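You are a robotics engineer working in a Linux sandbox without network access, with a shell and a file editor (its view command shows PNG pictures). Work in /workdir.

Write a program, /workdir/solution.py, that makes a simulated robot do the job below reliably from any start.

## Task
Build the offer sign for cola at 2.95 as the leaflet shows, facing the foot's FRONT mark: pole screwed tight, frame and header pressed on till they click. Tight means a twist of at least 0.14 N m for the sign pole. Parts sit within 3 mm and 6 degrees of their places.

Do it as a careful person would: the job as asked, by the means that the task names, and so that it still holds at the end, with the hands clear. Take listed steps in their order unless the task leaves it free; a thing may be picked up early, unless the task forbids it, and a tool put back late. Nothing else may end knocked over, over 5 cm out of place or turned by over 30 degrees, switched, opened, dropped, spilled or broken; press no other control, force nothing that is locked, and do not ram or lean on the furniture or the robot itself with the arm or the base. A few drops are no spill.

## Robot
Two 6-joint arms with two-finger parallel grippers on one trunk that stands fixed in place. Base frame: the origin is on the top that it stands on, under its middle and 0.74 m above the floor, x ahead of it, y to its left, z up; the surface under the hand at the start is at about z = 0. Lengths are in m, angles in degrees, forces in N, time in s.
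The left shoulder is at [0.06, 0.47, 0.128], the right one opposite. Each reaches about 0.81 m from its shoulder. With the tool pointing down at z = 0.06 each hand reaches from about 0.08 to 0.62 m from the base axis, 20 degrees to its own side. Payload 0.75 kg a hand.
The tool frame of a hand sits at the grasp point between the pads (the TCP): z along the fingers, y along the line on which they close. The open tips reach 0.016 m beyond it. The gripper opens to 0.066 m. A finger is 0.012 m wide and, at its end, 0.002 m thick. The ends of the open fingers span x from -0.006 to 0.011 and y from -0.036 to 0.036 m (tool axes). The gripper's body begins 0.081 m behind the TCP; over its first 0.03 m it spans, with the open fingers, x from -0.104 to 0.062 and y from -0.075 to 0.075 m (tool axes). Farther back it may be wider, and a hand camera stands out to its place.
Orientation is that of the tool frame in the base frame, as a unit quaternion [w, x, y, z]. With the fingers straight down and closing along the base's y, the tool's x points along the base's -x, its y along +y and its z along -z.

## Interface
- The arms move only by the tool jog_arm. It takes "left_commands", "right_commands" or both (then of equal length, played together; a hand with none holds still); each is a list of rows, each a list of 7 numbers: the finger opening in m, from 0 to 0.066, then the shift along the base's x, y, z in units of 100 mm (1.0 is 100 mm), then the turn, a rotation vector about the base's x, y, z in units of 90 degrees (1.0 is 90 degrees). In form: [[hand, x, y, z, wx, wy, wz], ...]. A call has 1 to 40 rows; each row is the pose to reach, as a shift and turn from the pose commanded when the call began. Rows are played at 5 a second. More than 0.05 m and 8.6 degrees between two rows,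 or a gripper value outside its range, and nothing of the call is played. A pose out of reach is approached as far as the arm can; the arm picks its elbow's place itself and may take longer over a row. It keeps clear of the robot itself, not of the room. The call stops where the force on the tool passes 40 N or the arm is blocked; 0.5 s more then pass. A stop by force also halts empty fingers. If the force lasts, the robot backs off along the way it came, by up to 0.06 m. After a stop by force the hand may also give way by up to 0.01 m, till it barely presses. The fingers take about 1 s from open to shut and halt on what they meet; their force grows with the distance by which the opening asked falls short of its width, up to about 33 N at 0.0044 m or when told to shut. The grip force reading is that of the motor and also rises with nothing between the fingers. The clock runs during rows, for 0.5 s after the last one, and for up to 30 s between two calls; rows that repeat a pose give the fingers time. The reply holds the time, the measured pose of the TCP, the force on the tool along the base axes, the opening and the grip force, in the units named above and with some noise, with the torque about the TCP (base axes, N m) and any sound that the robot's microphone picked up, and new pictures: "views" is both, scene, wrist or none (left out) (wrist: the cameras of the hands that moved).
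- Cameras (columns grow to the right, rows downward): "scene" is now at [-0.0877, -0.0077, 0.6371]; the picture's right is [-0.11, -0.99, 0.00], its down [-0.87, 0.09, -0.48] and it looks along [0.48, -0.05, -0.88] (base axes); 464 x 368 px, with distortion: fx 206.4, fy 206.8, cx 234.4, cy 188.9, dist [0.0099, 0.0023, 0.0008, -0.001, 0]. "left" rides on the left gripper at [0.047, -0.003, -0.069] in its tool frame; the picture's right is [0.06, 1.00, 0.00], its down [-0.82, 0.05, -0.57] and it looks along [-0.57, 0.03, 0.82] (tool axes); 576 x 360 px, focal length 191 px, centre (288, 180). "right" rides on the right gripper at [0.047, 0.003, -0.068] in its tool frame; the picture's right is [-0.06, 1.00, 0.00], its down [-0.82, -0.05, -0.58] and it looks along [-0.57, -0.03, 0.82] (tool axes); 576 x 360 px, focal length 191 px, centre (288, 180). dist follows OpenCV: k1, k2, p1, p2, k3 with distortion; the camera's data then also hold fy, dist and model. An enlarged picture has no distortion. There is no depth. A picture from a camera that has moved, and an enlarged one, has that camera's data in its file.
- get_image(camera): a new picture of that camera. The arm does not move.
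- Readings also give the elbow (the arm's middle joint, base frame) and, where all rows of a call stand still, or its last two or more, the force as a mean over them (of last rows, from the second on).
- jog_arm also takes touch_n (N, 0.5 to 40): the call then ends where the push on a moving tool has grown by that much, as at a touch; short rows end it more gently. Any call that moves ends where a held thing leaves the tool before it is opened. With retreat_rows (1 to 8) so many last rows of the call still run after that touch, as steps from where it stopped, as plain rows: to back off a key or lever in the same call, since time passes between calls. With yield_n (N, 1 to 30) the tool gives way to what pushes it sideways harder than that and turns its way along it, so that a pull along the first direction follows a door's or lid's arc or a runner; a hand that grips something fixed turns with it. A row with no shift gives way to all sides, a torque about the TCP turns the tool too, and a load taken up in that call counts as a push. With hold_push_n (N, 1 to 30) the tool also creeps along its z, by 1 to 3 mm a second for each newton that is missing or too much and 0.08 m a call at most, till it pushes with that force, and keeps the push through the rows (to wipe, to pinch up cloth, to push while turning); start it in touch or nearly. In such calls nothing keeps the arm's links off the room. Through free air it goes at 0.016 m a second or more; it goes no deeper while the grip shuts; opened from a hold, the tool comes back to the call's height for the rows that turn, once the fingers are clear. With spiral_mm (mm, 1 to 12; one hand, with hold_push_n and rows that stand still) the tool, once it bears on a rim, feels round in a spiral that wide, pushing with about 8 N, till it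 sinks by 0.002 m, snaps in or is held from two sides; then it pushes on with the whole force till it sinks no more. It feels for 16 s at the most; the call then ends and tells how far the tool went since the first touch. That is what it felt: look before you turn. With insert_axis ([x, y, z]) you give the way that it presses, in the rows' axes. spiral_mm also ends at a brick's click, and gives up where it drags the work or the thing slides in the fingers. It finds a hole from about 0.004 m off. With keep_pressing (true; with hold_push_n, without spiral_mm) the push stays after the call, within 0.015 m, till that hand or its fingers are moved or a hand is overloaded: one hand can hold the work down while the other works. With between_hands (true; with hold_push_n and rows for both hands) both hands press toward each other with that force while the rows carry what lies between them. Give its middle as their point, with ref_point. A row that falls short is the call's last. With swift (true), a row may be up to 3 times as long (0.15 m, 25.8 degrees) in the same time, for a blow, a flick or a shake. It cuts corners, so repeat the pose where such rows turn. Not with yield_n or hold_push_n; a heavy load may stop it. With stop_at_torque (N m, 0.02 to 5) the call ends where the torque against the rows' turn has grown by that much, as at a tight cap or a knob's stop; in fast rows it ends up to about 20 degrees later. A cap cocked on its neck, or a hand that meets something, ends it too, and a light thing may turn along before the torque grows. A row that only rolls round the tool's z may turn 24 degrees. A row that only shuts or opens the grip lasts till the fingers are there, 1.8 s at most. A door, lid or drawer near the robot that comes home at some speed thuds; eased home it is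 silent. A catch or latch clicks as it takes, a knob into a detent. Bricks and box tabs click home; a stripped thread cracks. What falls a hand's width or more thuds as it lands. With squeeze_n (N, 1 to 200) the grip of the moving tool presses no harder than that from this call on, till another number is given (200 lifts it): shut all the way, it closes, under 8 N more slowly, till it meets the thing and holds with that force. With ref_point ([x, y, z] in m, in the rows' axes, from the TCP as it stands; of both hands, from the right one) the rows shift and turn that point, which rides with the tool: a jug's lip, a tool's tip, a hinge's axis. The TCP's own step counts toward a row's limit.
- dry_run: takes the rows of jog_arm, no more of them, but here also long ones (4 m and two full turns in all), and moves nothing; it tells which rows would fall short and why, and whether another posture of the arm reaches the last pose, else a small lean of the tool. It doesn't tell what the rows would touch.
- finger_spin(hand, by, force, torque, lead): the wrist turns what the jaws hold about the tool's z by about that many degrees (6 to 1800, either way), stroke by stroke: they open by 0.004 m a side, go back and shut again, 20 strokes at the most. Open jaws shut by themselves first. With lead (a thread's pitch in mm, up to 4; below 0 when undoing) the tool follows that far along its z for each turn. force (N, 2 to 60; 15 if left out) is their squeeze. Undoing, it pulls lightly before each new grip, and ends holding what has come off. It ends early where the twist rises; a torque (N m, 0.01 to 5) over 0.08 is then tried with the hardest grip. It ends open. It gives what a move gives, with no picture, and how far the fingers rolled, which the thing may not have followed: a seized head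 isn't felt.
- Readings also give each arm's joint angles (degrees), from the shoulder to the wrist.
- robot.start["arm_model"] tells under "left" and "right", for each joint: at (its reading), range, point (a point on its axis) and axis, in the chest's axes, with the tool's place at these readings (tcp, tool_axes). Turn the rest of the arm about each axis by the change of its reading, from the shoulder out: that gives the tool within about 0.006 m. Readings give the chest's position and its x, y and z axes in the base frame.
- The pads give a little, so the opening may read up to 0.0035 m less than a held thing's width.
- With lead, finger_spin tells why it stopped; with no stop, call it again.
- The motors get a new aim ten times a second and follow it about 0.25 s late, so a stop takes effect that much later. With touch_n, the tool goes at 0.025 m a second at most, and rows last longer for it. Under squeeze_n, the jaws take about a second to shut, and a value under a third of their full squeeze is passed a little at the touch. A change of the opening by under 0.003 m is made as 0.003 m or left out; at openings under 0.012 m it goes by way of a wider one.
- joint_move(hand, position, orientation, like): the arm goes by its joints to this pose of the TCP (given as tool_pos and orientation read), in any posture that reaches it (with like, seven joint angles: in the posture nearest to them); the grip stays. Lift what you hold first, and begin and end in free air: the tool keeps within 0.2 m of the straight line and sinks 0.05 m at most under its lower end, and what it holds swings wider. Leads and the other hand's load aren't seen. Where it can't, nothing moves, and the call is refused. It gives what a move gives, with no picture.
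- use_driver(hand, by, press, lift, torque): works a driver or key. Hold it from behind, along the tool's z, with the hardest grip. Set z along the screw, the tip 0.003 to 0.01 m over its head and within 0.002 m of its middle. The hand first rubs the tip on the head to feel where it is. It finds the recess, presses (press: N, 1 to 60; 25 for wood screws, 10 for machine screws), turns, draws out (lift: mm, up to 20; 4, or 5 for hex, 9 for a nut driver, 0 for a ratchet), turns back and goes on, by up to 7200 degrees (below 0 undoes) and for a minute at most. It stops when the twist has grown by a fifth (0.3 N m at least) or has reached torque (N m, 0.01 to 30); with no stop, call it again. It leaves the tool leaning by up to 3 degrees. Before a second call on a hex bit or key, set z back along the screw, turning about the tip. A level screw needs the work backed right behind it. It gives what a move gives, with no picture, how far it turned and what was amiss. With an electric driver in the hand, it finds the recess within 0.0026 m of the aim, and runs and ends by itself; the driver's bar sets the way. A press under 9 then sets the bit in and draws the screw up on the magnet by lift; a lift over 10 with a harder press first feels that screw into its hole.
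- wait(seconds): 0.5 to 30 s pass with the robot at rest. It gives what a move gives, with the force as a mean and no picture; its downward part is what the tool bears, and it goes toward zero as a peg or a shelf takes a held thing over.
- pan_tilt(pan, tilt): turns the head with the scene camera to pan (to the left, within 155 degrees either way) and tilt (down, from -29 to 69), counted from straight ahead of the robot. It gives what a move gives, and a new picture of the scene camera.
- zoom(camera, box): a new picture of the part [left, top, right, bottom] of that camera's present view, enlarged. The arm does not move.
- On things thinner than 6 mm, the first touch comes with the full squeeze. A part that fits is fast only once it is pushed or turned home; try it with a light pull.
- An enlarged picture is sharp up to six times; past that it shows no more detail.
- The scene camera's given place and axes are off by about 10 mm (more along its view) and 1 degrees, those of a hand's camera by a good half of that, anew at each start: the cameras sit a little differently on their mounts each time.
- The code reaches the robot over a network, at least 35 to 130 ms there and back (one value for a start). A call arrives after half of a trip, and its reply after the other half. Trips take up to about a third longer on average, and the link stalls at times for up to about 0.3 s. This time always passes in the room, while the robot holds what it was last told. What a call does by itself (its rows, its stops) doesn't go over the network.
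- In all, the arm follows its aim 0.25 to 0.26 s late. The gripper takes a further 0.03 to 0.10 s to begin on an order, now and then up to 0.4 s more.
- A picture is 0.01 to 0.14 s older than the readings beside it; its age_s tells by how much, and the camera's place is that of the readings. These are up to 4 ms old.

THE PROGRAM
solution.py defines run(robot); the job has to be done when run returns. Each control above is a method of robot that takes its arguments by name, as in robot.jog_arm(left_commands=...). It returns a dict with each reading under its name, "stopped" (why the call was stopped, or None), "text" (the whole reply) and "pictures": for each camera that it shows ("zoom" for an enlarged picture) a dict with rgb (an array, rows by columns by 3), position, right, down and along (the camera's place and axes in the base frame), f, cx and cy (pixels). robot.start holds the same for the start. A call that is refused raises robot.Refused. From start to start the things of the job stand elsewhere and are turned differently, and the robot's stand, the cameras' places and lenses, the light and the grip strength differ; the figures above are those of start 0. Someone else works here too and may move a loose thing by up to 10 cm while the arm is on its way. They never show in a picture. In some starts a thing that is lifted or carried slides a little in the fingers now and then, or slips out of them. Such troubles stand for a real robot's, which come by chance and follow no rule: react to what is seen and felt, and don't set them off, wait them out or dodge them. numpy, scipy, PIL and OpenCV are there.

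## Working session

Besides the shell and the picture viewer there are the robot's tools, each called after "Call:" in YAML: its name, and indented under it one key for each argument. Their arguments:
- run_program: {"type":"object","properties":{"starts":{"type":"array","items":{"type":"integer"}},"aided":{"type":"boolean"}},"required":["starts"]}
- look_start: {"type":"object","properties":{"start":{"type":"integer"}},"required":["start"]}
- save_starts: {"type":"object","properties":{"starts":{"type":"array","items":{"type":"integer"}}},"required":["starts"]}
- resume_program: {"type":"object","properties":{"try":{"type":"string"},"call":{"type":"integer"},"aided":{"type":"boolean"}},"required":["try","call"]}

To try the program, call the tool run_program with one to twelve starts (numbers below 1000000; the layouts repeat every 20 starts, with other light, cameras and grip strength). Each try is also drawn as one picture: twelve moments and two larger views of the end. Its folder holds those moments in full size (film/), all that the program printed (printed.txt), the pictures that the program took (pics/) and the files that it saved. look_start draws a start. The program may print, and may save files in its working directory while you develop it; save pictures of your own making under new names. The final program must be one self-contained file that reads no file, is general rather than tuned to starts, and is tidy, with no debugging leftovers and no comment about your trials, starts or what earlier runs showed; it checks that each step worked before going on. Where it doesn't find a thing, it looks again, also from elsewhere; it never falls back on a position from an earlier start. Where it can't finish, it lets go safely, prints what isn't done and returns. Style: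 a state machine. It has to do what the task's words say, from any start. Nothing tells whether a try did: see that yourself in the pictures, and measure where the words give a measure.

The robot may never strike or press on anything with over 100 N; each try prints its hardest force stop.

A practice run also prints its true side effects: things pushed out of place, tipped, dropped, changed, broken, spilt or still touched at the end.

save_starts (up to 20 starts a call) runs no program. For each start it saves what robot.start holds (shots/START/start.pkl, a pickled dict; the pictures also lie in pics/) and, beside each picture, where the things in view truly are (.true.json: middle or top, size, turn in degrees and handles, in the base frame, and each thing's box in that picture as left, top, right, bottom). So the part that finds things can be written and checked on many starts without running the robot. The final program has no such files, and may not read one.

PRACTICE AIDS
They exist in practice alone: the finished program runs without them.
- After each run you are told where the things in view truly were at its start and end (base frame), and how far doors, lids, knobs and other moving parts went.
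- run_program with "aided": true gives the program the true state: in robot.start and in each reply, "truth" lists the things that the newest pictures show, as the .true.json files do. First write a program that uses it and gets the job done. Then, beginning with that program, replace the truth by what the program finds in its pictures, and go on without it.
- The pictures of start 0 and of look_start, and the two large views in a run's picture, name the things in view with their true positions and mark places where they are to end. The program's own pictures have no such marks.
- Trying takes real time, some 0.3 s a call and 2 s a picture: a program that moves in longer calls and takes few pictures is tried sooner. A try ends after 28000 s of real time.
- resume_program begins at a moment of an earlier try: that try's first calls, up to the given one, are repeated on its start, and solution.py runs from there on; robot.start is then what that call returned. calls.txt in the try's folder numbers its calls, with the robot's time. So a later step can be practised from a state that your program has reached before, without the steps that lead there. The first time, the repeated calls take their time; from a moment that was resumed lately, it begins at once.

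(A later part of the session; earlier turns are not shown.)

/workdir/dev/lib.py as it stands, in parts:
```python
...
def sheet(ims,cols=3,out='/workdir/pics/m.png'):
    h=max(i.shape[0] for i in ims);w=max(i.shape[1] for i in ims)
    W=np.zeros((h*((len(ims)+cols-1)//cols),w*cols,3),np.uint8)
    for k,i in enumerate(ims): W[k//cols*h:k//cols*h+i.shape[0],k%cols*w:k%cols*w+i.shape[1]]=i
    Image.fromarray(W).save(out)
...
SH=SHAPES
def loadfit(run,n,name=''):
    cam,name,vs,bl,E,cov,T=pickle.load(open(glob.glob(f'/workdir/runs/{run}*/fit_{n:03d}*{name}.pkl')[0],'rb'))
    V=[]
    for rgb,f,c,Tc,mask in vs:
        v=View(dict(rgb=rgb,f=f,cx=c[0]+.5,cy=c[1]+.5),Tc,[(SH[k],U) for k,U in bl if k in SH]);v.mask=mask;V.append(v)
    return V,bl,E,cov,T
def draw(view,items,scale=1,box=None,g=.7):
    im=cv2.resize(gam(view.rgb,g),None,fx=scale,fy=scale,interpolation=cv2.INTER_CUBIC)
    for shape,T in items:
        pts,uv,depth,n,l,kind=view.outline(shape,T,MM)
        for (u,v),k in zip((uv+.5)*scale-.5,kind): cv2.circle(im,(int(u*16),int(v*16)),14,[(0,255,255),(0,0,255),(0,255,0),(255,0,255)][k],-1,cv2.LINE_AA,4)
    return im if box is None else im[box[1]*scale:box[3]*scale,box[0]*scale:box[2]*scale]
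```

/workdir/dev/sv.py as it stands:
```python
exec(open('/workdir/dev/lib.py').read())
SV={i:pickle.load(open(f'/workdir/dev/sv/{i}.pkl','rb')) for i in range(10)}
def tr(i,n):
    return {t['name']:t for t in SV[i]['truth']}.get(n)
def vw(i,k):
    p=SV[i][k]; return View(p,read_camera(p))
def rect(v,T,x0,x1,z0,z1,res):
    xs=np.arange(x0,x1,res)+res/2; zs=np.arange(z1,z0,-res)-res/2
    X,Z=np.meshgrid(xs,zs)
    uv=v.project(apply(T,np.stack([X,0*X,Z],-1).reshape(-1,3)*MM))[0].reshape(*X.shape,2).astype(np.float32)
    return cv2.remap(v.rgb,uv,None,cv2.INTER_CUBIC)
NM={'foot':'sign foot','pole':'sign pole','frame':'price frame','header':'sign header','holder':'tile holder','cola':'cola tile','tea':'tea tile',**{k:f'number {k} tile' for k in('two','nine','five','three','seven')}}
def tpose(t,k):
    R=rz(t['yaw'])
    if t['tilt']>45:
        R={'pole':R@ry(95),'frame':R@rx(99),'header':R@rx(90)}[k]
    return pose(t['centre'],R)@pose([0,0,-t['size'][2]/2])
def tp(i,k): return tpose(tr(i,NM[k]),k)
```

```bash
cd /workdir && cat dev/dbg.py dev/mk.py dev/sum.py dev/log.sh dev/off.py dev/lib.py; ls runs; df -h . | tail -1
```

```text
# ---- development harness
import pickle, time, base64, zlib, io
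from PIL import Image
np.set_printoptions(precision=1, suppress=True, linewidth=200)
SHOW = np.array([1e3] * 3 + [1 / DEG] * 3)
LOG = []; TRUTH = {}; OFFSET = [0]; CELL = []
def N(): return len(LOG) + OFFSET[0]
def draw(view, shape, T):
    im = (255 * (view.rgb / 255.) ** 0.7).astype(np.uint8).copy()
    im[view.mask == 0] = im[view.mask == 0] * 0.7
    pts, uv, depth, n, l, kind = view.outline(shape, T, 1.5 * MM)
    for (u, v), k in zip(uv, kind):
        cv2.circle(im, (int(u * 16), int(v * 16)), 10, [(0, 255, 255), (0, 0, 255), (0, 255, 0), (255, 0, 255)][k], -1, cv2.LINE_AA, 4)
    return im
_locate = locate; LAST = []; USED = []
def locate(views, shape, E, cov):
    fit = _locate(views, shape, E, cov); LAST.append([views, shape, E, cov, fit]); del LAST[:-10]; return fit
_learn = World.learn
def learn(self, name, J, cov, fit, b): USED.append(fit); return _learn(self, name, J, cov, fit, b)
World.learn = learn
_absorb = Cell.absorb
def absorb(self, camera, name, views, least):
    LAST.clear(); USED.clear(); r = _absorb(self, camera, name, views, least); slid = [l[4] for l in LAST].index(USED[0]) if USED else 0
    views, shape, E, cov, fit = LAST[slid]; e = offset(fit.T, E); n = N()
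    print(f'    #{n} {camera} sees {name}: q {fit.quality:.2f} off', e * SHOW, 'chi %.0f' % (e @ np.linalg.solve(cov, e)), ('SLID%d from q %.2f' % (slid, LAST[0][4].quality) if slid else '') if r else 'REJECTED')
    Image.fromarray(np.hstack([draw(v, shape, fit.T) for v in views])).save(f'fit_{n:03d}_{camera}_{name.replace(" ", "_")}.jpg', quality=85)
    key = {id(s): k for k, s in SHAPES.items()}
    pickle.dump((camera, name, [(v.rgb, v.f, v.centre, v.T, v.mask) for v in views], [(key.get(id(s)), U) for s, U in views[0].blockers], E, cov, fit.T), open(f'fit_{n:03d}_{name}.pkl', 'wb'))
    return r
Cell.absorb = absorb
_evidence = evidence; EV = []
def evidence(view, name, fit):
    EV.append((_evidence(view, name, fit), fit.T)); return EV[-1][0]
_examine = Survey.examine
def examine(self, camera, name, places):
    EV.clear(); r = _examine(self, camera, name, places)
    if EV:
        b, T = max(EV, key=lambda e: e[0])
        o = [e for e, U in EV if np.linalg.norm(U[:3, 3] - T[:3, 3]) > .015 or (U[:3, 2] @ T[:3, 2] < .9 if name == 'pole' else np.abs(offset(U, T)[3:]).max() > .35)]
        print(f'    examined {name} by {camera}: best {b:.2f} next {max(o, default=0):.2f} at', T[:3, 3] * 1e3, 'z', T[:3, 2])
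    return r
Survey.examine = examine
_call = Cell.call
def _logged(self, control, **k):
    r = _call(self, control, **k); LOG.append(control)
    for t in r.get('truth', []): TRUTH[t['name']] = t
    extra = [l for l in r['text'].split('\n') if not l.startswith(('t:', 'left_', 'right_', 'chest', 'head', 'left joints', 'right joints')) and 'times; it has' not in l]
    extra = [l for l in extra if l != 'taken' and l != r['stopped'] and not l.startswith('stops so far')]
    if extra or r['stopped']: print(f'    #{N()} {control} t={r.get("t")} stopped={r["stopped"]} | ' + ' | '.join(extra)[:300])
    return r
Cell.call = _logged
_arrive = Cell.arrive
def arrive(self, hand, T, way, tol, point=np.eye(4)):
    errs = []; go = self.go
    def g(*a):
        go(*a); errs.append(offset(inv(T @ point) @ self.world.place(hand) @ point, np.eye(4)) * SHOW)
    self.go = g
    try: _arrive(self, hand, T, way, tol, point)
    finally: del self.go
    print(f'    #{N()} arrive {hand}:', *[e[:3] for e in errs[:-1]], errs[-1])
Cell.arrive = arrive
_push = Cell.push
def push(self, hand, T, force):
    r = _push(self, hand, T, force)
    print(f'    #{N()} push {force[2]:.0f}: off', offset(self.world.place(hand), T) * SHOW, 'F', self.readings[hand + '_force']); return r
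Cell.push = push
_grip = Cell.grip
def grip(self, hand, opening, **k):
    r = _grip(self, hand, opening, **k)
    if opening == 0: print(f'    #{N()} {hand} shut on {r * 1e3:.1f} force', self.readings[hand + '_finger_force'])
    return r
Cell.grip = grip
_roll = Cell.roll
def roll(self, hand, angle, step, **k):
    q = self.world.joints[hand][5]; r = _roll(self, hand, angle, step, **k)
    if k: print(f'    #{N()} rolled {(self.world.joints[hand][5] - q) / DEG:.0f} torque', self.readings[hand + '_torque'], 'width', self.width(hand))
    return r
Cell.roll = roll
_is_at = Cell.is_at
def is_at(self, hand, T, tol, point=np.eye(4)):
    import sys
    r = _is_at(self, hand, T, tol, point)
    if sys._getframe(1).f_code.co_name in ('line_up', 'take_hold'): print('      there?', r, offset(inv(T @ point) @ self.world.place(hand) @ point, np.eye(4)) * SHOW)
    return r
Cell.is_at = is_at
_watch = Job.watch
def watch(self):
    _watch(self); w = self.world
    if self.part == 'header' or self.part == 'cola': print('      frame on foot', offset(w.relative('frame'), SEATS['frame'].T) * SHOW)
    print(f'    #{N()} MISPLACED', self.misplacement(w.place(self.seat.parent) @ self.step.T) * SHOW, 'in hand' if w.carried(self.step.hand) else '', offset(w.relative(self.part), w.things[self.part].reference) * SHOW)
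Job.watch = watch
def freeze(job):
    c, w = job.cell, job.world
    d = {k: v for k, v in c.__dict__.items() if k not in ('robot', 'world', 'grasp', 'lens', 'readings')}
    d['readings'] = {k: v for k, v in c.readings.items() if k.startswith(('left', 'right', 't')) and k != 'truth'}
    step = job.step and (job.step.state, job.step.hand, tuple(job.step.grasp), job.step.T)
    return dict(cell=d, lens={k: v | {'rgb': v['rgb'].shape} for k, v in c.lens.items()}, grasp={k: tuple(g) for k, g in c.grasp.items()},
                world={k: v for k, v in w.__dict__.items() if k != 'things'}, things={n: (t.parent, t.reference, t.index) for n, t in w.things.items() if n in SHAPES},
                job={k: v for k, v in job.__dict__.items() if k not in ('cell', 'world', 'finder', 'step', 'setbacks')}, step=step, calls=N())
def thaw(robot, st):
    job = Job.__new__(Job); c = job.cell = Cell.__new__(Cell); w = job.world = c.world = World(); c.robot = robot
    c.__dict__.update(st['cell']); w.__dict__.update(st['world']); job.__dict__.update(st['job']); job.setbacks = []; job.__dict__.setdefault('amiss', False); c.__dict__.setdefault('drag', {h: np.zeros(6) for h in HANDS}); job.finder = Survey(c)
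    c.lens = {k: v | {'rgb': np.zeros(v['rgb'])} for k, v in st['lens'].items()}; c.grasp = {k: Grasp(*g) for k, g in st['grasp'].items()}
    w.things = {n: Thing(SHAPES[n], *t) for n, t in st['things'].items()}
    s = st['step']; job.step = s and Step(s[0], s[1], Grasp(*s[2]), s[3]); OFFSET[0] = st['calls']
    return job
def _wrap(name):
    f = getattr(Job, name)
    def g(self):
        tag = self.todo[0] if self.todo else ''
        if name != 'choose':
            s = self.step; more = ''
            if name in ('pick', 'hand_over', 'mount'): more = f'{s.hand} pad {apply(s.grasp.T, [.002, 0, .008]) * 1e3} z {s.grasp.T[:3, 2]} x {s.grasp.T[:3, 0]} open {s.grasp.opening * 1e3:.0f}'
            print(f'== {name} {tag} #{N()} t={self.cell.readings["t"]} cpu={time.process_time():.0f}', more)
        pickle.dump(freeze(self) | dict(state=name), open(f'state_{N():03d}_{name}_{tag}.pkl', 'wb'))
        if (name, tag) == STOP: return 'done'
        return f(self)
    setattr(Job, name, g)
for _n in ('survey', 'choose', 'pick', 'hand_over', 'mount', 'press', 'screw', 'check', 'recover', 'give_up', 'finish'): _wrap(_n)
STOP = None; BLOB = None
def run(robot):
    if BLOB:
        st = pickle.loads(zlib.decompress(base64.b64decode(BLOB))); thaw(robot, st).run(st['state'])
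    else: Job(robot).run()
"""mk.py [state.pkl] [extra.py] [state:part to stop at]: builds solution.py from src with the harness"""
import sys,glob,pickle,base64,zlib
s=''.join(open(f).read() for f in sorted(glob.glob('/workdir/src/[a-y]_*.py')))
if 'final' not in sys.argv:
    s+=open('/workdir/dev/dbg.py').read()
    for a in sys.argv[1:]:
        if a.endswith('.pkl'):
            raw=open(a,'rb').read(); s+='BLOB=%r\n'%base64.b64encode(zlib.compress(raw)).decode(); print('resume at call',pickle.loads(raw)['calls'])
        elif a.endswith('.py'): s+=open(a).read()
        else: s+='STOP=%r\n'%(tuple(a.split(':')),)
open('/workdir/solution.py','w').write(s); compile(s,'solution.py','exec')
"""sum.py RUNPATTERN...: the notable events of runs"""
import re,sys,glob
for pat in sys.argv[1:]:
  for f in sorted(glob.glob(f'/workdir/runs/{pat}*/printed.txt')):
    out=[];arr=[];L=open(f).read().split('\n')
    for l in L:
        l=re.sub(r'\s+',' ',l).replace('. ',' ').replace('.]',']').replace('[ ','[').replace('-0 ','0 ').strip()
        m=re.match(r'== (\w+) (\w*) ?#(\d+) t=(\S+) cpu=\d+ ?(\w*)',l)
        if m:
            if m[1]=='pick' : out.append(f'\n {m[2]}#{m[3]}{m[5][0]}')
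            elif m[1]=='hand_over': out.append('HO')
            elif m[1] in('recover','give_up'): out.append(m[1].upper()+'#'+m[3])
            elif m[1]=='finish': out.append('t='+m[4])
            continue
        m=re.match(r'#(\d+) (\w+) sees (\w+): q (\S+) off (\[.*?\]) chi (\d+) ?(.*)',l)
        if m and ('SLID' in m[7] or (int(m[6])>20 and 'REJ' not in m[7])): out.append(f'<#{m[1]} {m[2][0]}:{m[3]} q{m[4]} {m[5]} {m[7]}>')
        m=re.match(r'#(\d+) push (-?\d+): off \[(\S+) (\S+) (\S+) .*F \[(.*)\]',l)
        if m: out.append(f'p{m[2]}:z{m[5]}/{float(m[6].split(",")[2]):.0f}N')
        m=re.match(r'#(\d+) arrive',l)
        if m: arr.append(l.count('['))
        if 'Setback' in l or 'Not done' in l or 'built' in l or 'Error' in l: out.append('{'+l+'}')
        if 'heard' in l: out.append(l.split('heard: ')[1])
        if 'stopped=stopped' in l and 'torque' not in l: out.append('{'+l[:110]+'}')
    print('=====',f.split('/')[-2],'arrivals',len(arr),'tries',sum(arr),'of 7:',arr.count(7),' '.join(out))
#!/bin/bash
# log.sh RUN [from] [to]
cat /workdir/runs/$1*/printed.txt | sed 's/  */ /g; s/\. / /g; s/\.\]/]/g; s/-0 /0 /g; s/\[ /[/g' | cut -c1-${4:-190} | sed -n "${2:-1},${3:-100000}p"
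"""offline access to saved states"""
exec(open('/workdir/dev/lib.py').read())
_d=open('/workdir/dev/dbg.py').read(); OFFSET=[0]
exec(_d[_d.index('def thaw'):_d.index('def _wrap')])
def load(run,n,what=''):
    return thaw(None,pickle.load(open(sorted(glob.glob(f'/workdir/runs/{run}*/state_{n:03d}_{what}*.pkl'))[0],'rb')))
import glob,pickle,sys,time
for f in sorted(glob.glob('/workdir/src/[a-y]_*.py')): exec(compile(open(f).read(),f,'exec'))
from PIL import Image
np.set_printoptions(precision=3,suppress=True,linewidth=200)
def q2R(q): return Rotation.from_quat([*q[1:],q[0]]).as_matrix()
def sheet(ims,cols=3,out='/workdir/pics/m.png'):
    h=max(i.shape[0] for i in ims);w=max(i.shape[1] for i in ims)
    W=np.zeros((h*((len(ims)+cols-1)//cols),w*cols,3),np.uint8)
    for k,i in enumerate(ims): W[k//cols*h:k//cols*h+i.shape[0],k%cols*w:k%cols*w+i.shape[1]]=i
    Image.fromarray(W).save(out)
def gam(im,g=0.6): return (255*(im/255.)**g).astype(np.uint8)
SHOW = np.array([1e3] * 3 + [1 / DEG] * 3)
SH=SHAPES
def loadfit(run,n,name=''):
    cam,name,vs,bl,E,cov,T=pickle.load(open(glob.glob(f'/workdir/runs/{run}*/fit_{n:03d}*{name}.pkl')[0],'rb'))
    V=[]
    for rgb,f,c,Tc,mask in vs:
        v=View(dict(rgb=rgb,f=f,cx=c[0]+.5,cy=c[1]+.5),Tc,[(SH[k],U) for k,U in bl if k in SH]);v.mask=mask;V.append(v)
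    return V,bl,E,cov,T
def draw(view,items,scale=1,box=None,g=.7):
    im=cv2.resize(gam(view.rgb,g),None,fx=scale,fy=scale,interpolation=cv2.INTER_CUBIC)
    for shape,T in items:
        pts,uv,depth,n,l,kind=view.outline(shape,T,MM)
        for (u,v),k in zip((uv+.5)*scale-.5,kind): cv2.circle(im,(int(u*16),int(v*16)),14,[(0,255,255),(0,0,255),(0,255,0),(255,0,255)][k],-1,cv2.LINE_AA,4)
    return im if box is None else im[box[1]*scale:box[3]*scale,box[0]*scale:box[2]*scale]
010_start13
011_start13
012_start13
013_start13
014_start13
015_start13
016_start13
017_start13
018_start0
018_start1
018_start2
018_start3
018_start4
018_start5
018_start6
018_start7
018_start8
018_start9
020_start6
021_start13
022_start13
023_start0
023_start13
024_start22
024_start26
024_start29
024_start30
024_start35
024_start36
025_start22
026_start22
027_start22
028_start21
028_start29
028_start30
028_start36
029_start43
029_start44
029_start45
029_start47
029_start48
029_start51
031_start47
032_start44
032_start47
032_start51
/dev/vda        252G   11G   71G  13% /
```

```bash
cd /workdir && grep -n "header" runs/032_start47/printed.txt | cut -c1-220 | tail -70
```

```text
10:    #44 left sees header: q 1.24 off [ 0.1  0.1 -1.9 -0.7  0.5  0. ] chi 1 
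11:    examined header by left: best 1.24 next 0.77 at [427.1 185.4   6.1] z [-0.9 -0.4  0. ]
357:== pick header #598 t=1130.9 cpu=127 left pad [65.   3.5 19. ] z [ 0. -1.  0.] x [1. 0. 0.] open 58
358:    #601 left sees header: q 1.27 off [-0.   0.   1.  -0.2 -0.2 -0. ] chi 0 
359:    examined header by left: best 1.27 next 0.87 at [434.2 193.    9. ] z [-0.9 -0.4 -0. ]
360:    #604 left sees header: q 1.27 off [-0.3 -0.6  0.6  0.  -0.1  0.1] chi 1 
363:    #609 left sees header: q 1.21 off [-0.4  0.2 -0.2 -0.  -0.  -0. ] chi 0 
366:    #614 left sees header: q 1.12 off [ 0.5 -0.3  0.1 -0.2 -0.  -0.5] chi 1 
367:== hand_over header #614 t=1161.3 cpu=131 right pad [ 0.  0. 27.] z [ 0.3  0.  -1. ] x [1.  0.  0.3] open 36
368:    #618 left sees header: q 1.01 off [ 0.4  0.1 -0.1 -0.  -0.  -0. ] chi 0 
369:    #622 right sees header: q 0.82 off [ 0.3  2.2  2.1  1.   0.2 -0.2] chi 1 
370:    #625 right sees header: q 0.55 off [ 2.4 -1.4  0.7 -0.1 -0.1 -0.2] chi 2 
373:    #629 right sees header: q 0.46 off [ 1.1 -0.3  0.4 -0.  -0.4 -0.4] chi 1 REJECTED
374:Setback in hand_over: the header is not where it was.
375:== recover header #629 t=1196.0 cpu=133 
376:== survey header #633 t=1213.2 cpu=133 
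377:== hand_over header #633 t=1213.2 cpu=133 right pad [ 0.  0. 27.] z [ 0.3  0.  -1. ] x [1.  0.  0.3] open 36
378:    #636 left sees header: q 1.01 off [-0.  -0.3 -0.1  0.  -0.1  0.2] chi 0 
379:    #640 right sees header: q 0.85 off [ 1.1 -0.3  0.8  0.7  0.2 -0.1] chi 1 
380:    #643 right sees header: q 0.61 off [ 2.  -1.2  0.6 -0.4 -0.2 -0.2] chi 3 
383:    #648 right sees header: q 0.48 off [ 0.   1.5  1.3  0.4 -0.6 -0.4] chi 5 REJECTED
384:Setback in hand_over: the header is not where it was.
385:== recover header #648 t=1245.1 cpu=135 
386:== survey header #652 t=1262.7 cpu=135 
387:== hand_over header #652 t=1262.7 cpu=135 right pad [ 0.  0. 27.] z [ 0.3  0.  -1. ] x [1.  0.  0.3] open 36
388:    #655 left sees header: q 0.75 off [ 0.  -0.1  0.2 -0.   0.   0.2] chi 0 
389:    #659 right sees header: q 0.88 off [-2.6  1.2 -1.1  0.1  0.1  0.3] chi 1 
390:    #662 right sees header: q 0.86 off [-1.6  1.5  0.1  0.5  0.1  0.2] chi 3 
393:    #666 right sees header: q 0.73 off [-0.4  1.2 -0.2  0.2  0.2  0.2] chi 1 
396:    #672 right sees header: q 0.57 off [-1.4 -0.1  1.3  1.   1.3  1.4] chi 4 
397:== mount header #673 t=1308.3 cpu=141 right pad [ 1.3 -0.4 24.7] z [ 0.3 -0.  -1. ] x [1.  0.  0.3] open 36
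400:    #679 right sees header: q 0.81 off [ 0.5  0.6 -0.1  1.4 -1.  -0.2] chi 3 
403:    #682 left sees header: q 0.85 off [ 1.2 -1.4  2.5  0.2 -0.5  0.1] chi 5 
410:    #690 right sees header: q 0.82 off [ 0.5  0.3 -1.2  0.4  0.  -0. ] chi 2 
413:    #693 left sees header: q 0.79 off [ 1.  -0.5  0.8  0.4 -0.2  0. ] chi 2 
421:    #699 right sees header: q 0.81 off [ 0.  -0.6 -0.2  0.4 -0.5 -0. ] chi 9 
424:    #702 left sees header: q 1.00 off [ 0.5 -0.1  0.6 -0.2  0.3  0.1] chi 1 
427:== press header #702 t=1355.9 cpu=149 
430:== check header #707 t=1365.6 cpu=149 
433:    #710 right sees header: q 0.96 off [-0.9 -0.1 -0.6 -0.  -0.4 -0.2] chi 1 
436:    #713 left sees header: q 0.96 off [ 0.2  0.   1.  -0.1  0.1  0.1] chi 1 
```

```bash
cd /workdir && export OMP_NUM_THREADS=1 OPENBLAS_NUM_THREADS=1 && cat > /tmp/a.py <<'E'
exec(open('/workdir/dev/lib.py').read())
ims=[]
for n in (625,629,662,672):
    V,bl,E,cov,T=loadfit('032_start47',n,'header')
    ims.append(draw(V[0],[(SH['header'],T)],1.3 if 0 else 1,g=0.9))
    ims.append(V[0].rgb)
sheet(ims,2)
E
python3 /tmp/a.py; cat shots/60/*true.json 2>/dev/null | head -c 1500; ls shots/60 shots/60/pics
```

```text
shots/60:
pics
start.pkl

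shots/60/pics:
000_left.json
000_left.png
000_left.true.json
000_right.json
000_right.png
000_right.true.json
000_scene.json
000_scene.png
000_scene.true.json
```

View /workdir/pics/m.png

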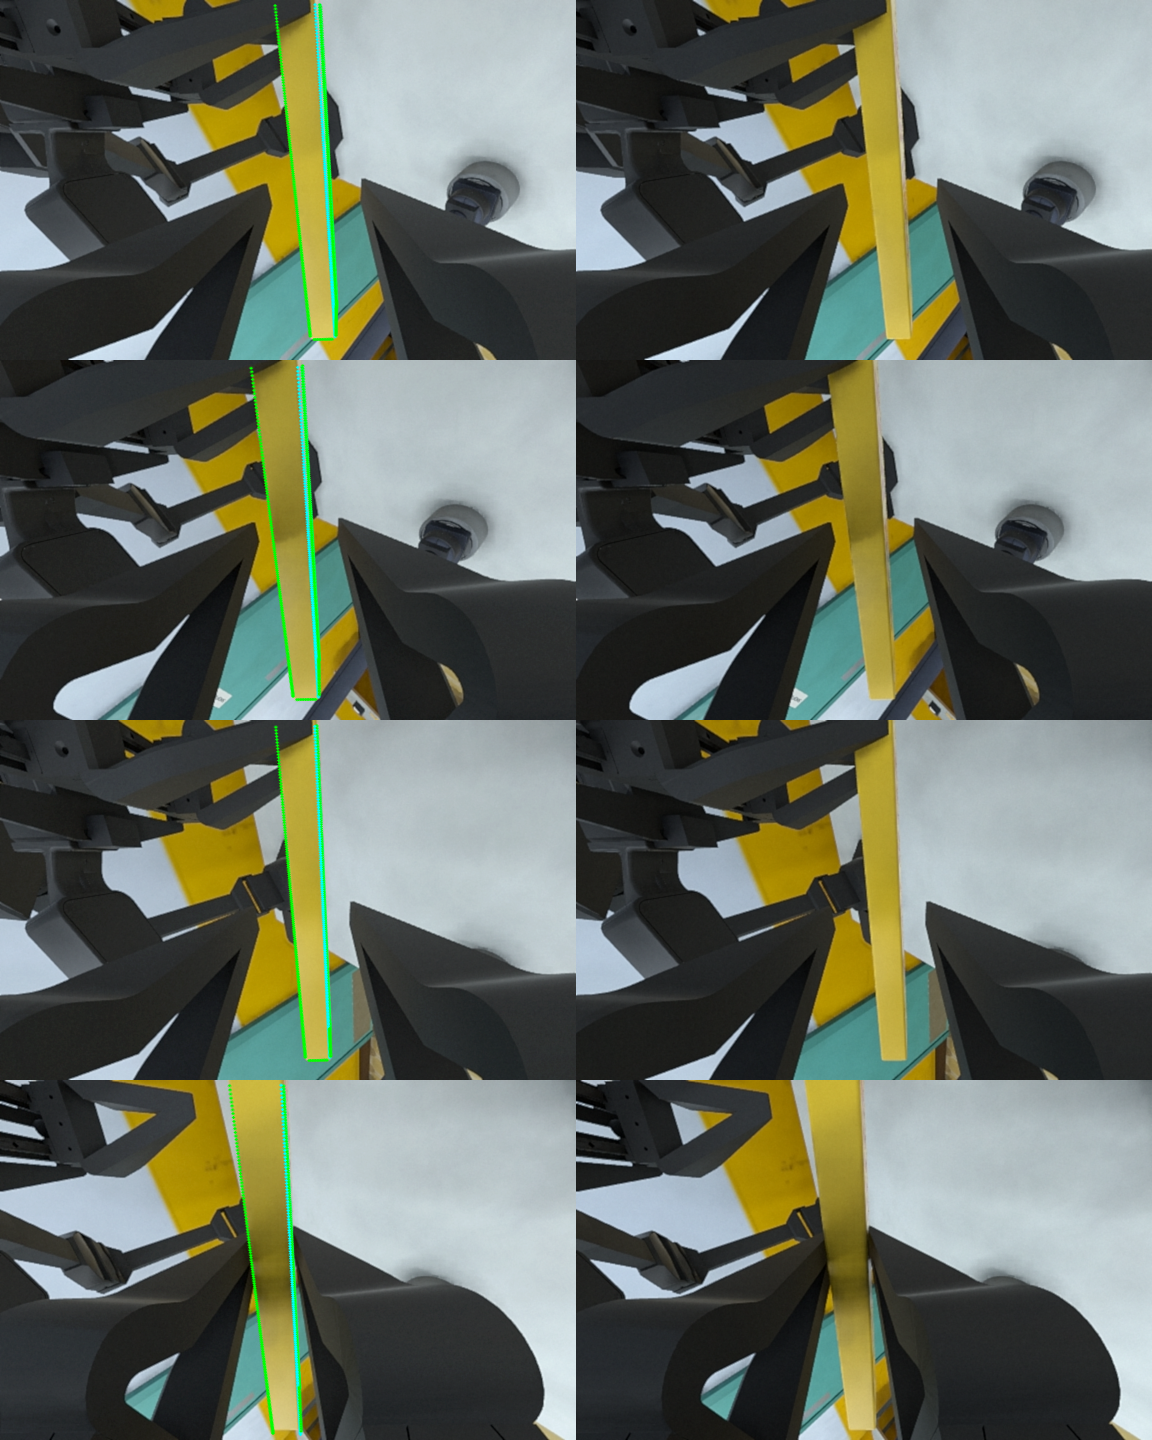

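```bash
cd /workdir && grep -il "thud" runs/*/printed.txt; grep -i "thud\|left the\|leaves\|slipped" runs/*/printed.txt | cut -c1-230 | head -30; cat dev/t_plan.py; cat dev/ed.py
```

```text
runs/013_start13/printed.txt:  #42 jog_arm t=195.1 stopped=stopped in row 6 (left hand): the held thing left the tool; the commanded pose is now the measured one | 
runs/023_start0/printed.txt:    #139 jog_arm t=262.1 stopped=stopped in row 9 (left hand): the held thing left the tool; the commanded pose is now the measured one | 
runs/028_start30/printed.txt:    #84 jog_arm t=161.1 stopped=stopped in row 9 (right hand): the held thing left the tool; the commanded pose is now the measured one | 
runs/028_start36/printed.txt:    #571 jog_arm t=980.0 stopped=stopped in row 6 (left hand): the held thing left the tool; the commanded pose is now the measured one | 
exec(open('/workdir/dev/t_survey.py').read().replace("if __name__=='__main__':","if 0:"))
def desc(g):
    p=apply(g.T,[.002,0,.008])*1e3; z=g.T[:3,2]; return f"{p[0]:.0f},{p[1]:.0f},{p[2]:.0f}/{np.arccos(-z[2])/DEG:.0f}"
def be(c,hand,T,path=True):
    q=joints_for(hand,T); ok=not path or c.space(hand).path(c.posture(hand),q) is not None
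    c.world.joints[hand]=q-c.world.x[c.world.zero[hand]]; return '' if ok else ' NOPATH'
for i in map(int,sys.argv[1:]):
    c=restored(i); w=c.world; print('==',i,end=' ')
    for name,seat in SEATS.items():
        t0=time.time(); out=[]
        try:
            while True:
                P=Planner(c,name); s=P.next_step(); o=OTHER[s.hand]
                if s.state!='hand_over': out.append(be(c,o,PARKED[o]))
                c.readings[s.hand+'_width']=s.grasp.opening
                if s.state=='mount':
                    c.readings[s.hand+'_width']=s.grasp.width; c.readings[o+'_width']=.066
                    T=w.place(seat.parent)@s.T@s.grasp.T
                    out.append('M q3=%.0f e%.0f'%(joints_for(s.hand,T)[2]/DEG,ease(joints_for(s.hand,T)))+be(c,s.hand,at(z=seat.entry+40)@T))
                    L=lookout(c,o,apply(w.place(seat.parent)@s.T,seat.entry*MM*Z),T[:3,1])
                    out.append('NOLOOK' if L is None else 'L%.0f'%(np.arccos(abs(L[:3,2]@T[:3,1]))/DEG)+be(c,o,L))
                    be(c,s.hand,T@at(z=-45),False); c.readings[s.hand+'_width']=s.grasp.width+.02; break
                out.append(f'{s.state} {s.hand[0]} {desc(s.grasp)}')
                if s.state=='hand_over': out.append(be(c,s.hand,PARKED[s.hand])+be(c,o,s.T@inv(w.relative(name))))
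                G=w.place(name)@s.grasp.T; out.append(be(c,s.hand,G@at(z=-90)))
                be(c,s.hand,at(z=50)@G if s.state=='pick' else G,False); c.readings[s.hand+'_width']=s.grasp.width
                if s.state=='hand_over': be(c,o,w.place(o)@at(z=-45),False); c.readings[o+'_width']=c.grasp[o].width+.02
                c.grasp[s.hand]=s.grasp; w.put(name,SHAPES[name],s.hand,inv(s.grasp.T),spread(1,1,1,1,1,1))
        except Trouble as e: out.append('FAILED')
        w.put(name,SHAPES[name],seat.parent,seat.T,spread(1,1,1,1,1,1))
        print(name,' '.join(filter(None,out)).replace('hand_over','HO').replace('pick ',''),end='; ' if name!='header' else '\n',flush=True)
def sub(f,*pairs):
    f='/workdir/'+f; s=open(f).read()
    for a,b in pairs:
        assert s.count(a)==1,(f,a,s.count(a)); s=s.replace(a,b)
    open(f,'w').write(s)
```

```bash
cd /workdir && for r in 023_start0:139 028_start30:84 028_start36:571; do R=${r%%:*}; n=${r##*:}; L=$(grep -n "held thing left" runs/$R/printed.txt | cut -d: -f1); echo "--- $R"; dev/log.sh $R $((L-4)) $((L+16)) 170; done; ls runs/028_start36/film runs/028_start36 | head -30
```

```text
--- 023_start0
 there? True [-0.8 0.8 0.4 0 -0.2 0 ]
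 #136 left shut on 17.3 force 32.6
 #138 left sees frame: q 0.92 off [0.1 3.3 0.3 0.8 0 0.7] chi 1 
== hand_over frame #138 t=258.9 cpu=38 right pad [0 0 14] z [0.2 0 -1 ] x [-1 0 -0.2] open 44
 #139 jog_arm t=262.1 stopped=stopped in row 9 (left hand): the held thing left the tool; the commanded pose is now the measured one | 
Setback in hand_over: the left arm was stopped.
== recover frame #139 t=262.1 cpu=38 
== survey frame #142 t=267.9 cpu=38 
 #144 scene sees frame: q 0.95 off [0 0 0.1 0 0.1 0 ] chi 0 
 examined frame by scene: best 0.95 next 0.65 at [325.3 159.9 14.6] z [-1 -0.2 -0.1]
== pick frame #144 t=267.9 cpu=41 left pad [65 14.2 9 ] z [0 -1 0] x [-1 0 0] open 38
 #147 left sees frame: q 0.93 off [0 0.1 -0.9 -0.1 -0.1 0 ] chi 0 
 examined frame by left: best 0.93 next 0.72 at [318.3 157.9 13.5] z [-1 -0.2 -0.1]
 #149 left sees frame: q 0.94 off [-0.3 0 0.2 -0.2 0.1 0 ] chi 1 
 there? False [-3.3 2.7 -29.8 -0.4 -0.6 -0.3]
 #151 arrive left: [-3.4 0.9 -3.7] [-0.7 -0.4 -0.1 -0.3 -0.2 0.1]
 #152 left sees frame: q 0.97 off [-0.3 0.2 0.4 -0.1 0 -0.1] chi 0 
 there? True [-1.6 0.3 0.5 -0.2 -0.2 0.1]
 #154 left shut on 17.3 force 33.4
 #156 left sees frame: q 0.90 off [-1.2 1.7 -0.3 0.2 0.3 0.7] chi 1 
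== hand_over frame #156 t=288.9 cpu=43 right pad [0 0 14] z [0.2 0 -1 ] x [-1 0 -0.2] open 44
--- 028_start30
 #83 left sees foot: q 0.89 off [0.1 -0.4 0.1 0 0 -0.1] chi 2 
 #83 left sees pole: q 0.74 off [0 0.1 -0.2 0.1 0 0 ] chi 0 
 #83 MISPLACED [-0.1 -1.1 12 0 -0.3 0.2] in hand [0.3 -0.1 0.5 0.1 0 0 ]
 there? True [-0.1 -1.1 -4 0 -0.3 0.2]
 #84 jog_arm t=161.1 stopped=stopped in row 9 (right hand): the held thing left the tool; the commanded pose is now the measured one | 
Setback in mount: the right arm was stopped.
== recover pole #84 t=161.1 cpu=42 
== survey pole #89 t=174.1 cpu=42 
 #92 scene sees pole: q 0.75 off [0 0 0.4 0.1 0.2 0 ] chi 0 
 examined pole by scene: best 0.75 next 0.33 at [114.5 3.4 16.3] z [-0.8 0.5 -0.1]
== pick pole #92 t=174.1 cpu=55 left pad [0 0 9] z [1 0 0] x [0 0 1] open 49
 #95 left sees pole: q 0.77 off [-0.1 0.3 0.7 -0.3 -0.4 0.1] chi 0 
 examined pole by left: best 0.78 next 0.54 at [125.7 6.2 16.7] z [-0.9 0.5 -0.1]
 #98 left sees pole: q 0.82 off [0.3 -0.7 -0.1 0 -0.2 -0.1] chi 1 
 there? False [-0.7 0 -20.8 -0.4 -1.1 -0.1]
 #102 arrive left: [0.6 -1.5 6.6] [0.5 -1.2 0.5] [0.4 -1.7 0.7] [-0.1 0.1 1.3 0 0 -0.1]
 #104 left sees pole: q 0.81 off [0 -0.2 0.1 -0.1 0 0 ] chi 0 
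 there? True [0 0.5 1.7 -0.1 0.1 -0.1]
 #106 left shut on 27.4 force 32.7
 #109 left sees pole: q 0.77 off [-0.5 0.5 -0.4 0.3 0.4 0.6] chi 1 
== hand_over pole #109 t=220.7 cpu=62 right pad [0 0 44] z [0 0 -1] x [0 -1 0] open 42
--- 028_start36
 #566 arrive left: [-1.2 -10 -0.6] [1.2 -1.6 -1.1] [1.1 0 0.9 0 0.3 -0.1]
 #568 left sees header: q 0.95 off [0.2 0 -0.4 0 0 0 ] chi 0 
 there? True [1 -0.2 0.9 0 0.2 -0.1]
 #570 left shut on 37.1 force 33.4
 #571 jog_arm t=980.0 stopped=stopped in row 6 (left hand): the held thing left the tool; the commanded pose is now the measured one | 
Setback in pick: the left arm was stopped.
== recover header #571 t=980.0 cpu=109 
== survey header #574 t=986.6 cpu=109 
 #577 scene sees header: q 0.93 off [0 0 -1.1 0.3 -0.1 0 ] chi 1 
 examined header by scene: best 1.24 next 0.87 at [373.7 283.4 6.9] z [1 -0.1 0 ]
== pick header #577 t=986.6 cpu=111 left pad [65 3.5 19 ] z [0 -1 0] x [1 0 0] open 58
 #580 left sees header: q 0.98 off [0 0 -0.1 -0.3 0 0 ] chi 0 
 examined header by left: best 1.14 next 0.90 at [373.5 282.1 7.9] z [1 -0.1 0 ]
 #583 left sees header: q 0.95 off [0.3 -0.3 0 0.1 0 0 ] chi 0 
 there? False [1.4 1.9 -26.8 -1.5 -1.3 0.7]
 #585 arrive left: [3.1 0.7 1.3] [1.2 0.7 1 -0.7 -0.7 0 ]
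 #587 left sees header: q 0.94 off [0.1 -0.2 0.1 0 -0.1 -0.1] chi 0 
 there? True [1.4 0.4 1.4 -0.7 -0.7 0 ]
 #589 left shut on 37.1 force 32.8
 #592 left sees header: q 0.93 off [-0.1 0.4 0.7 -0.4 0.1 -0.2] chi 0 
== hand_over header #592 t=1009.7 cpu=112 right pad [-60 0 11] z [0 0 1] x [1 0 0] open 36
runs/028_start36:
calls.txt
film
film.png
fit_002_left fingers.pkl
fit_002_left_left_fingers.jpg
fit_004_right fingers.pkl
fit_004_right_right_fingers.jpg
fit_010_foot.pkl
fit_010_scene_foot.jpg
fit_012_holder.pkl
fit_012_scene_holder.jpg
fit_014_frame.pkl
fit_014_scene_frame.jpg
fit_017_header.pkl
fit_017_scene_header.jpg
fit_020_pole.pkl
fit_020_scene_pole.jpg
fit_023_left_pole.jpg
fit_023_pole.pkl
fit_026_left_pole.jpg
fit_026_pole.pkl
fit_030_left_pole.jpg
fit_030_pole.pkl
fit_035_left_pole.jpg
fit_035_pole.pkl
fit_041_foot.pkl
fit_041_left_foot.jpg
fit_041_left_pole.jpg
fit_041_pole.pkl
```

```bash
cd /workdir && export OMP_NUM_THREADS=1 OPENBLAS_NUM_THREADS=1 && cp -r src dev/src_v6 && sed -n 1,60p dev/t_survey.py | cut -c1-220; (time python3 dev/t_plan.py 0 1 2 3 4 > /tmp/p_before 2>&1) 2>&1 | grep real; cut -c1-700 /tmp/p_before
```

```text
exec(open('/workdir/dev/sv.py').read())
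class Fake:
    def __init__(s,i):
        s.d=SV[i]; st=pickle.load(open(f'/workdir/shots/{i}/start.pkl','rb')); s.start={**st,**s.d['readings'],'pictures':st['pictures']}; s.n=0
    def zoom(s,camera,box):
        s.n+=1
        L=s.start['pictures']['scene']; f=L['f']*464/(box[2]-box[0]); cx=(L['cx']-box[0])*f/L['f']; cy=(L['cy']-box[1])*f/L['f']
        U,V=np.meshgrid(np.arange(464)+.5,np.arange(368)+.5); x,y=(U-cx)/f,(V-cy)/f
        out=np.zeros((368,464,3),np.uint8)
        for p in sorted((s.d[k] for k in('raw','area','far','foot','pole','frame','header','holder') if k in s.d),key=lambda p:p['f']):
            if p['f']>1.6*f: continue
            uv=np.float32(np.dstack([x*p['f']+p['cx']-.5,y*p['f']+p['cy']-.5])); ok=(uv>=0).all(2)&(uv[...,0]<463)&(uv[...,1]<367)
            if ok.mean()>.6 or p is s.d['raw']: out[ok]=cv2.remap(p['rgb'],uv,None,cv2.INTER_CUBIC,borderMode=cv2.BORDER_REPLICATE)[ok]
        return dict(pictures=dict(zoom={**L,'rgb':out,'f':f,'cx':cx,'cy':cy}))
    def pan_tilt(s,**k): raise Trouble('pan')
_ev=evidence; EV=[]
def evidence(view,name,fit):
    e=_ev(view,name,fit); EV.append((e,fit.quality,fit.T)); return e
if __name__=='__main__':
  for i in map(int,sys.argv[1:]):
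    c=Cell(Fake(i)); s=Survey(c); t0=time.time(); print('== start',i)
    for n in('leaflet','foot','holder','frame','header','tiles','pole'):
        EV.clear(); t1=time.time()
        try: s.find(n) or (_ for _ in ()).throw(Trouble())
        except Trouble as e: print('  ',n,'FAILED',[round(e[0],2) for e in EV]); continue
        if n=='tiles': print('   tiles',[(k,*(c.world.relative(k)[:2,3]*1e3).round().astype(int).tolist()) for k in('cola','two','nine','five')]); continue
        if n=='leaflet':
            t=tr(i,n); T=pose([*t['centre'][:2],0],rz(t['yaw']))@at(0,-96.5) if t else np.eye(4)
        else: T=tp(i,n)
        E=c.world.place(n); e=offset(E,T)*SHOW
        if n=='pole': e[3:]=np.cross(T[:3,2],E[:3,2])/DEG; e[3]+=0 if T[:3,2]@E[:3,2]>0 else 180
        other=[x[0] for x in EV if (np.abs(offset(x[2],E)[3:]).max()>20*DEG if n!='pole' else x[2][:3,2]@E[:3,2]<.9)]
        print('  ',n,e.round(0),'best %.2f q %.2f next %.2f'%(*max([x[:2] for x in EV],default=(0,0)),max(other,default=0)),'n',len(EV),'%.1fs'%(time.time()-t1))
    pickle.dump((c.world.x,c.world.P,{k:(t.parent,t.reference,t.index) for k,t in c.world.things.items()}),open(f'/workdir/dev/found_{i}.pkl','wb'))
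def restored(i):
    c=Cell(Fake(i)); x,P,th=pickle.load(open(f'/workdir/dev/found_{i}.pkl','rb')); w=c.world; w.x,w.P=x,P
    for k,(p,r,ix) in th.items(): w.things[k]=Thing(SHAPES[k],p,r,ix); w.slots[k]=ix
    return c
real	2m23.544s
== 0 pole l 0,0,44/60 M q3=97 e28 L40; frame l -65,14,9/90 HO r 0,0,14/0 M q3=85 e47 L36; cola r 0,0,60/0 M q3=92 e43 L45; two r 0,0,60/0 M q3=79 e11 L36; nine r 0,0,60/0 M q3=65 e10 L28; five r 0,0,60/0 HO l 9,0,14/90 HO r 0,0,60/15 M q3=71 e45 L28; header l 65,3,19/90 HO r 0,0,27/15 M q3=89 e15 L40
== 1 pole l 0,0,44/75 M q3=129 e20 L36; frame l 0,0,14/0 M q3=88 e49 L30; cola l 0,0,60/15 M q3=62 e25 L21; two r 0,0,60/45 M q3=57 e30 L24; nine l 0,0,60/45 HO r 9,0,14/90 HO l 0,0,60/0 M q3=83 e40 L26; five l 0,0,60/15 M q3=82 e36 L24; header l 0,0,27/15 M q3=81 e41 L26
== 2 pole l 0,0,9/90 HO r 0,0,44/30 M q3=97 e24 L29; frame l 0,0,14/0 M q3=94 e52 L29; cola r 0,0,60/15 M q3=87 e56 L43; two r 0,0,60/15 M q3=71 e45 L29; nine r 0,0,60/30 M q3=76 e44 L23 NOPATH; five r 0,0,60/30 M q3=62 e36 L23 NOPATH; header l 0,0,27/15 M q3=95 e55 L29
== 3 pole l 0,0,44/45 M q3=75 e30 L34; frame r 58,0,52/30 HO l -65,14,9/90 HO r 0,0,14/0 M q3=93 e52 L50; cola r 0,0,60/15 M q3=85 e23 L34; two r 0,0,60/0 M q3=84 e21 L42; nine r 0,0,60/0 M q3=93 e43 L50; five r 0,0,60/15 M q3=111 e47 L44; header l -65,3,19/90 HO r 0,0,27/15 M q3=94 e27 L39
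== 4 pole l 0,0,44/75 M q3=117 e29 L47; frame l 0,0,14/0 M q3=89 e27 L33; cola r 0,0,60/30 M q3=59 e33 L20; two r 0,0,60/30 M q3=79 e43 L26; nine r 0,0,60/15 M q3=74 e47 L33; five r 0,0,60/0 M q3=67 e35 L43; header l 0,0,27/15 M q3=89 e33 L33
```

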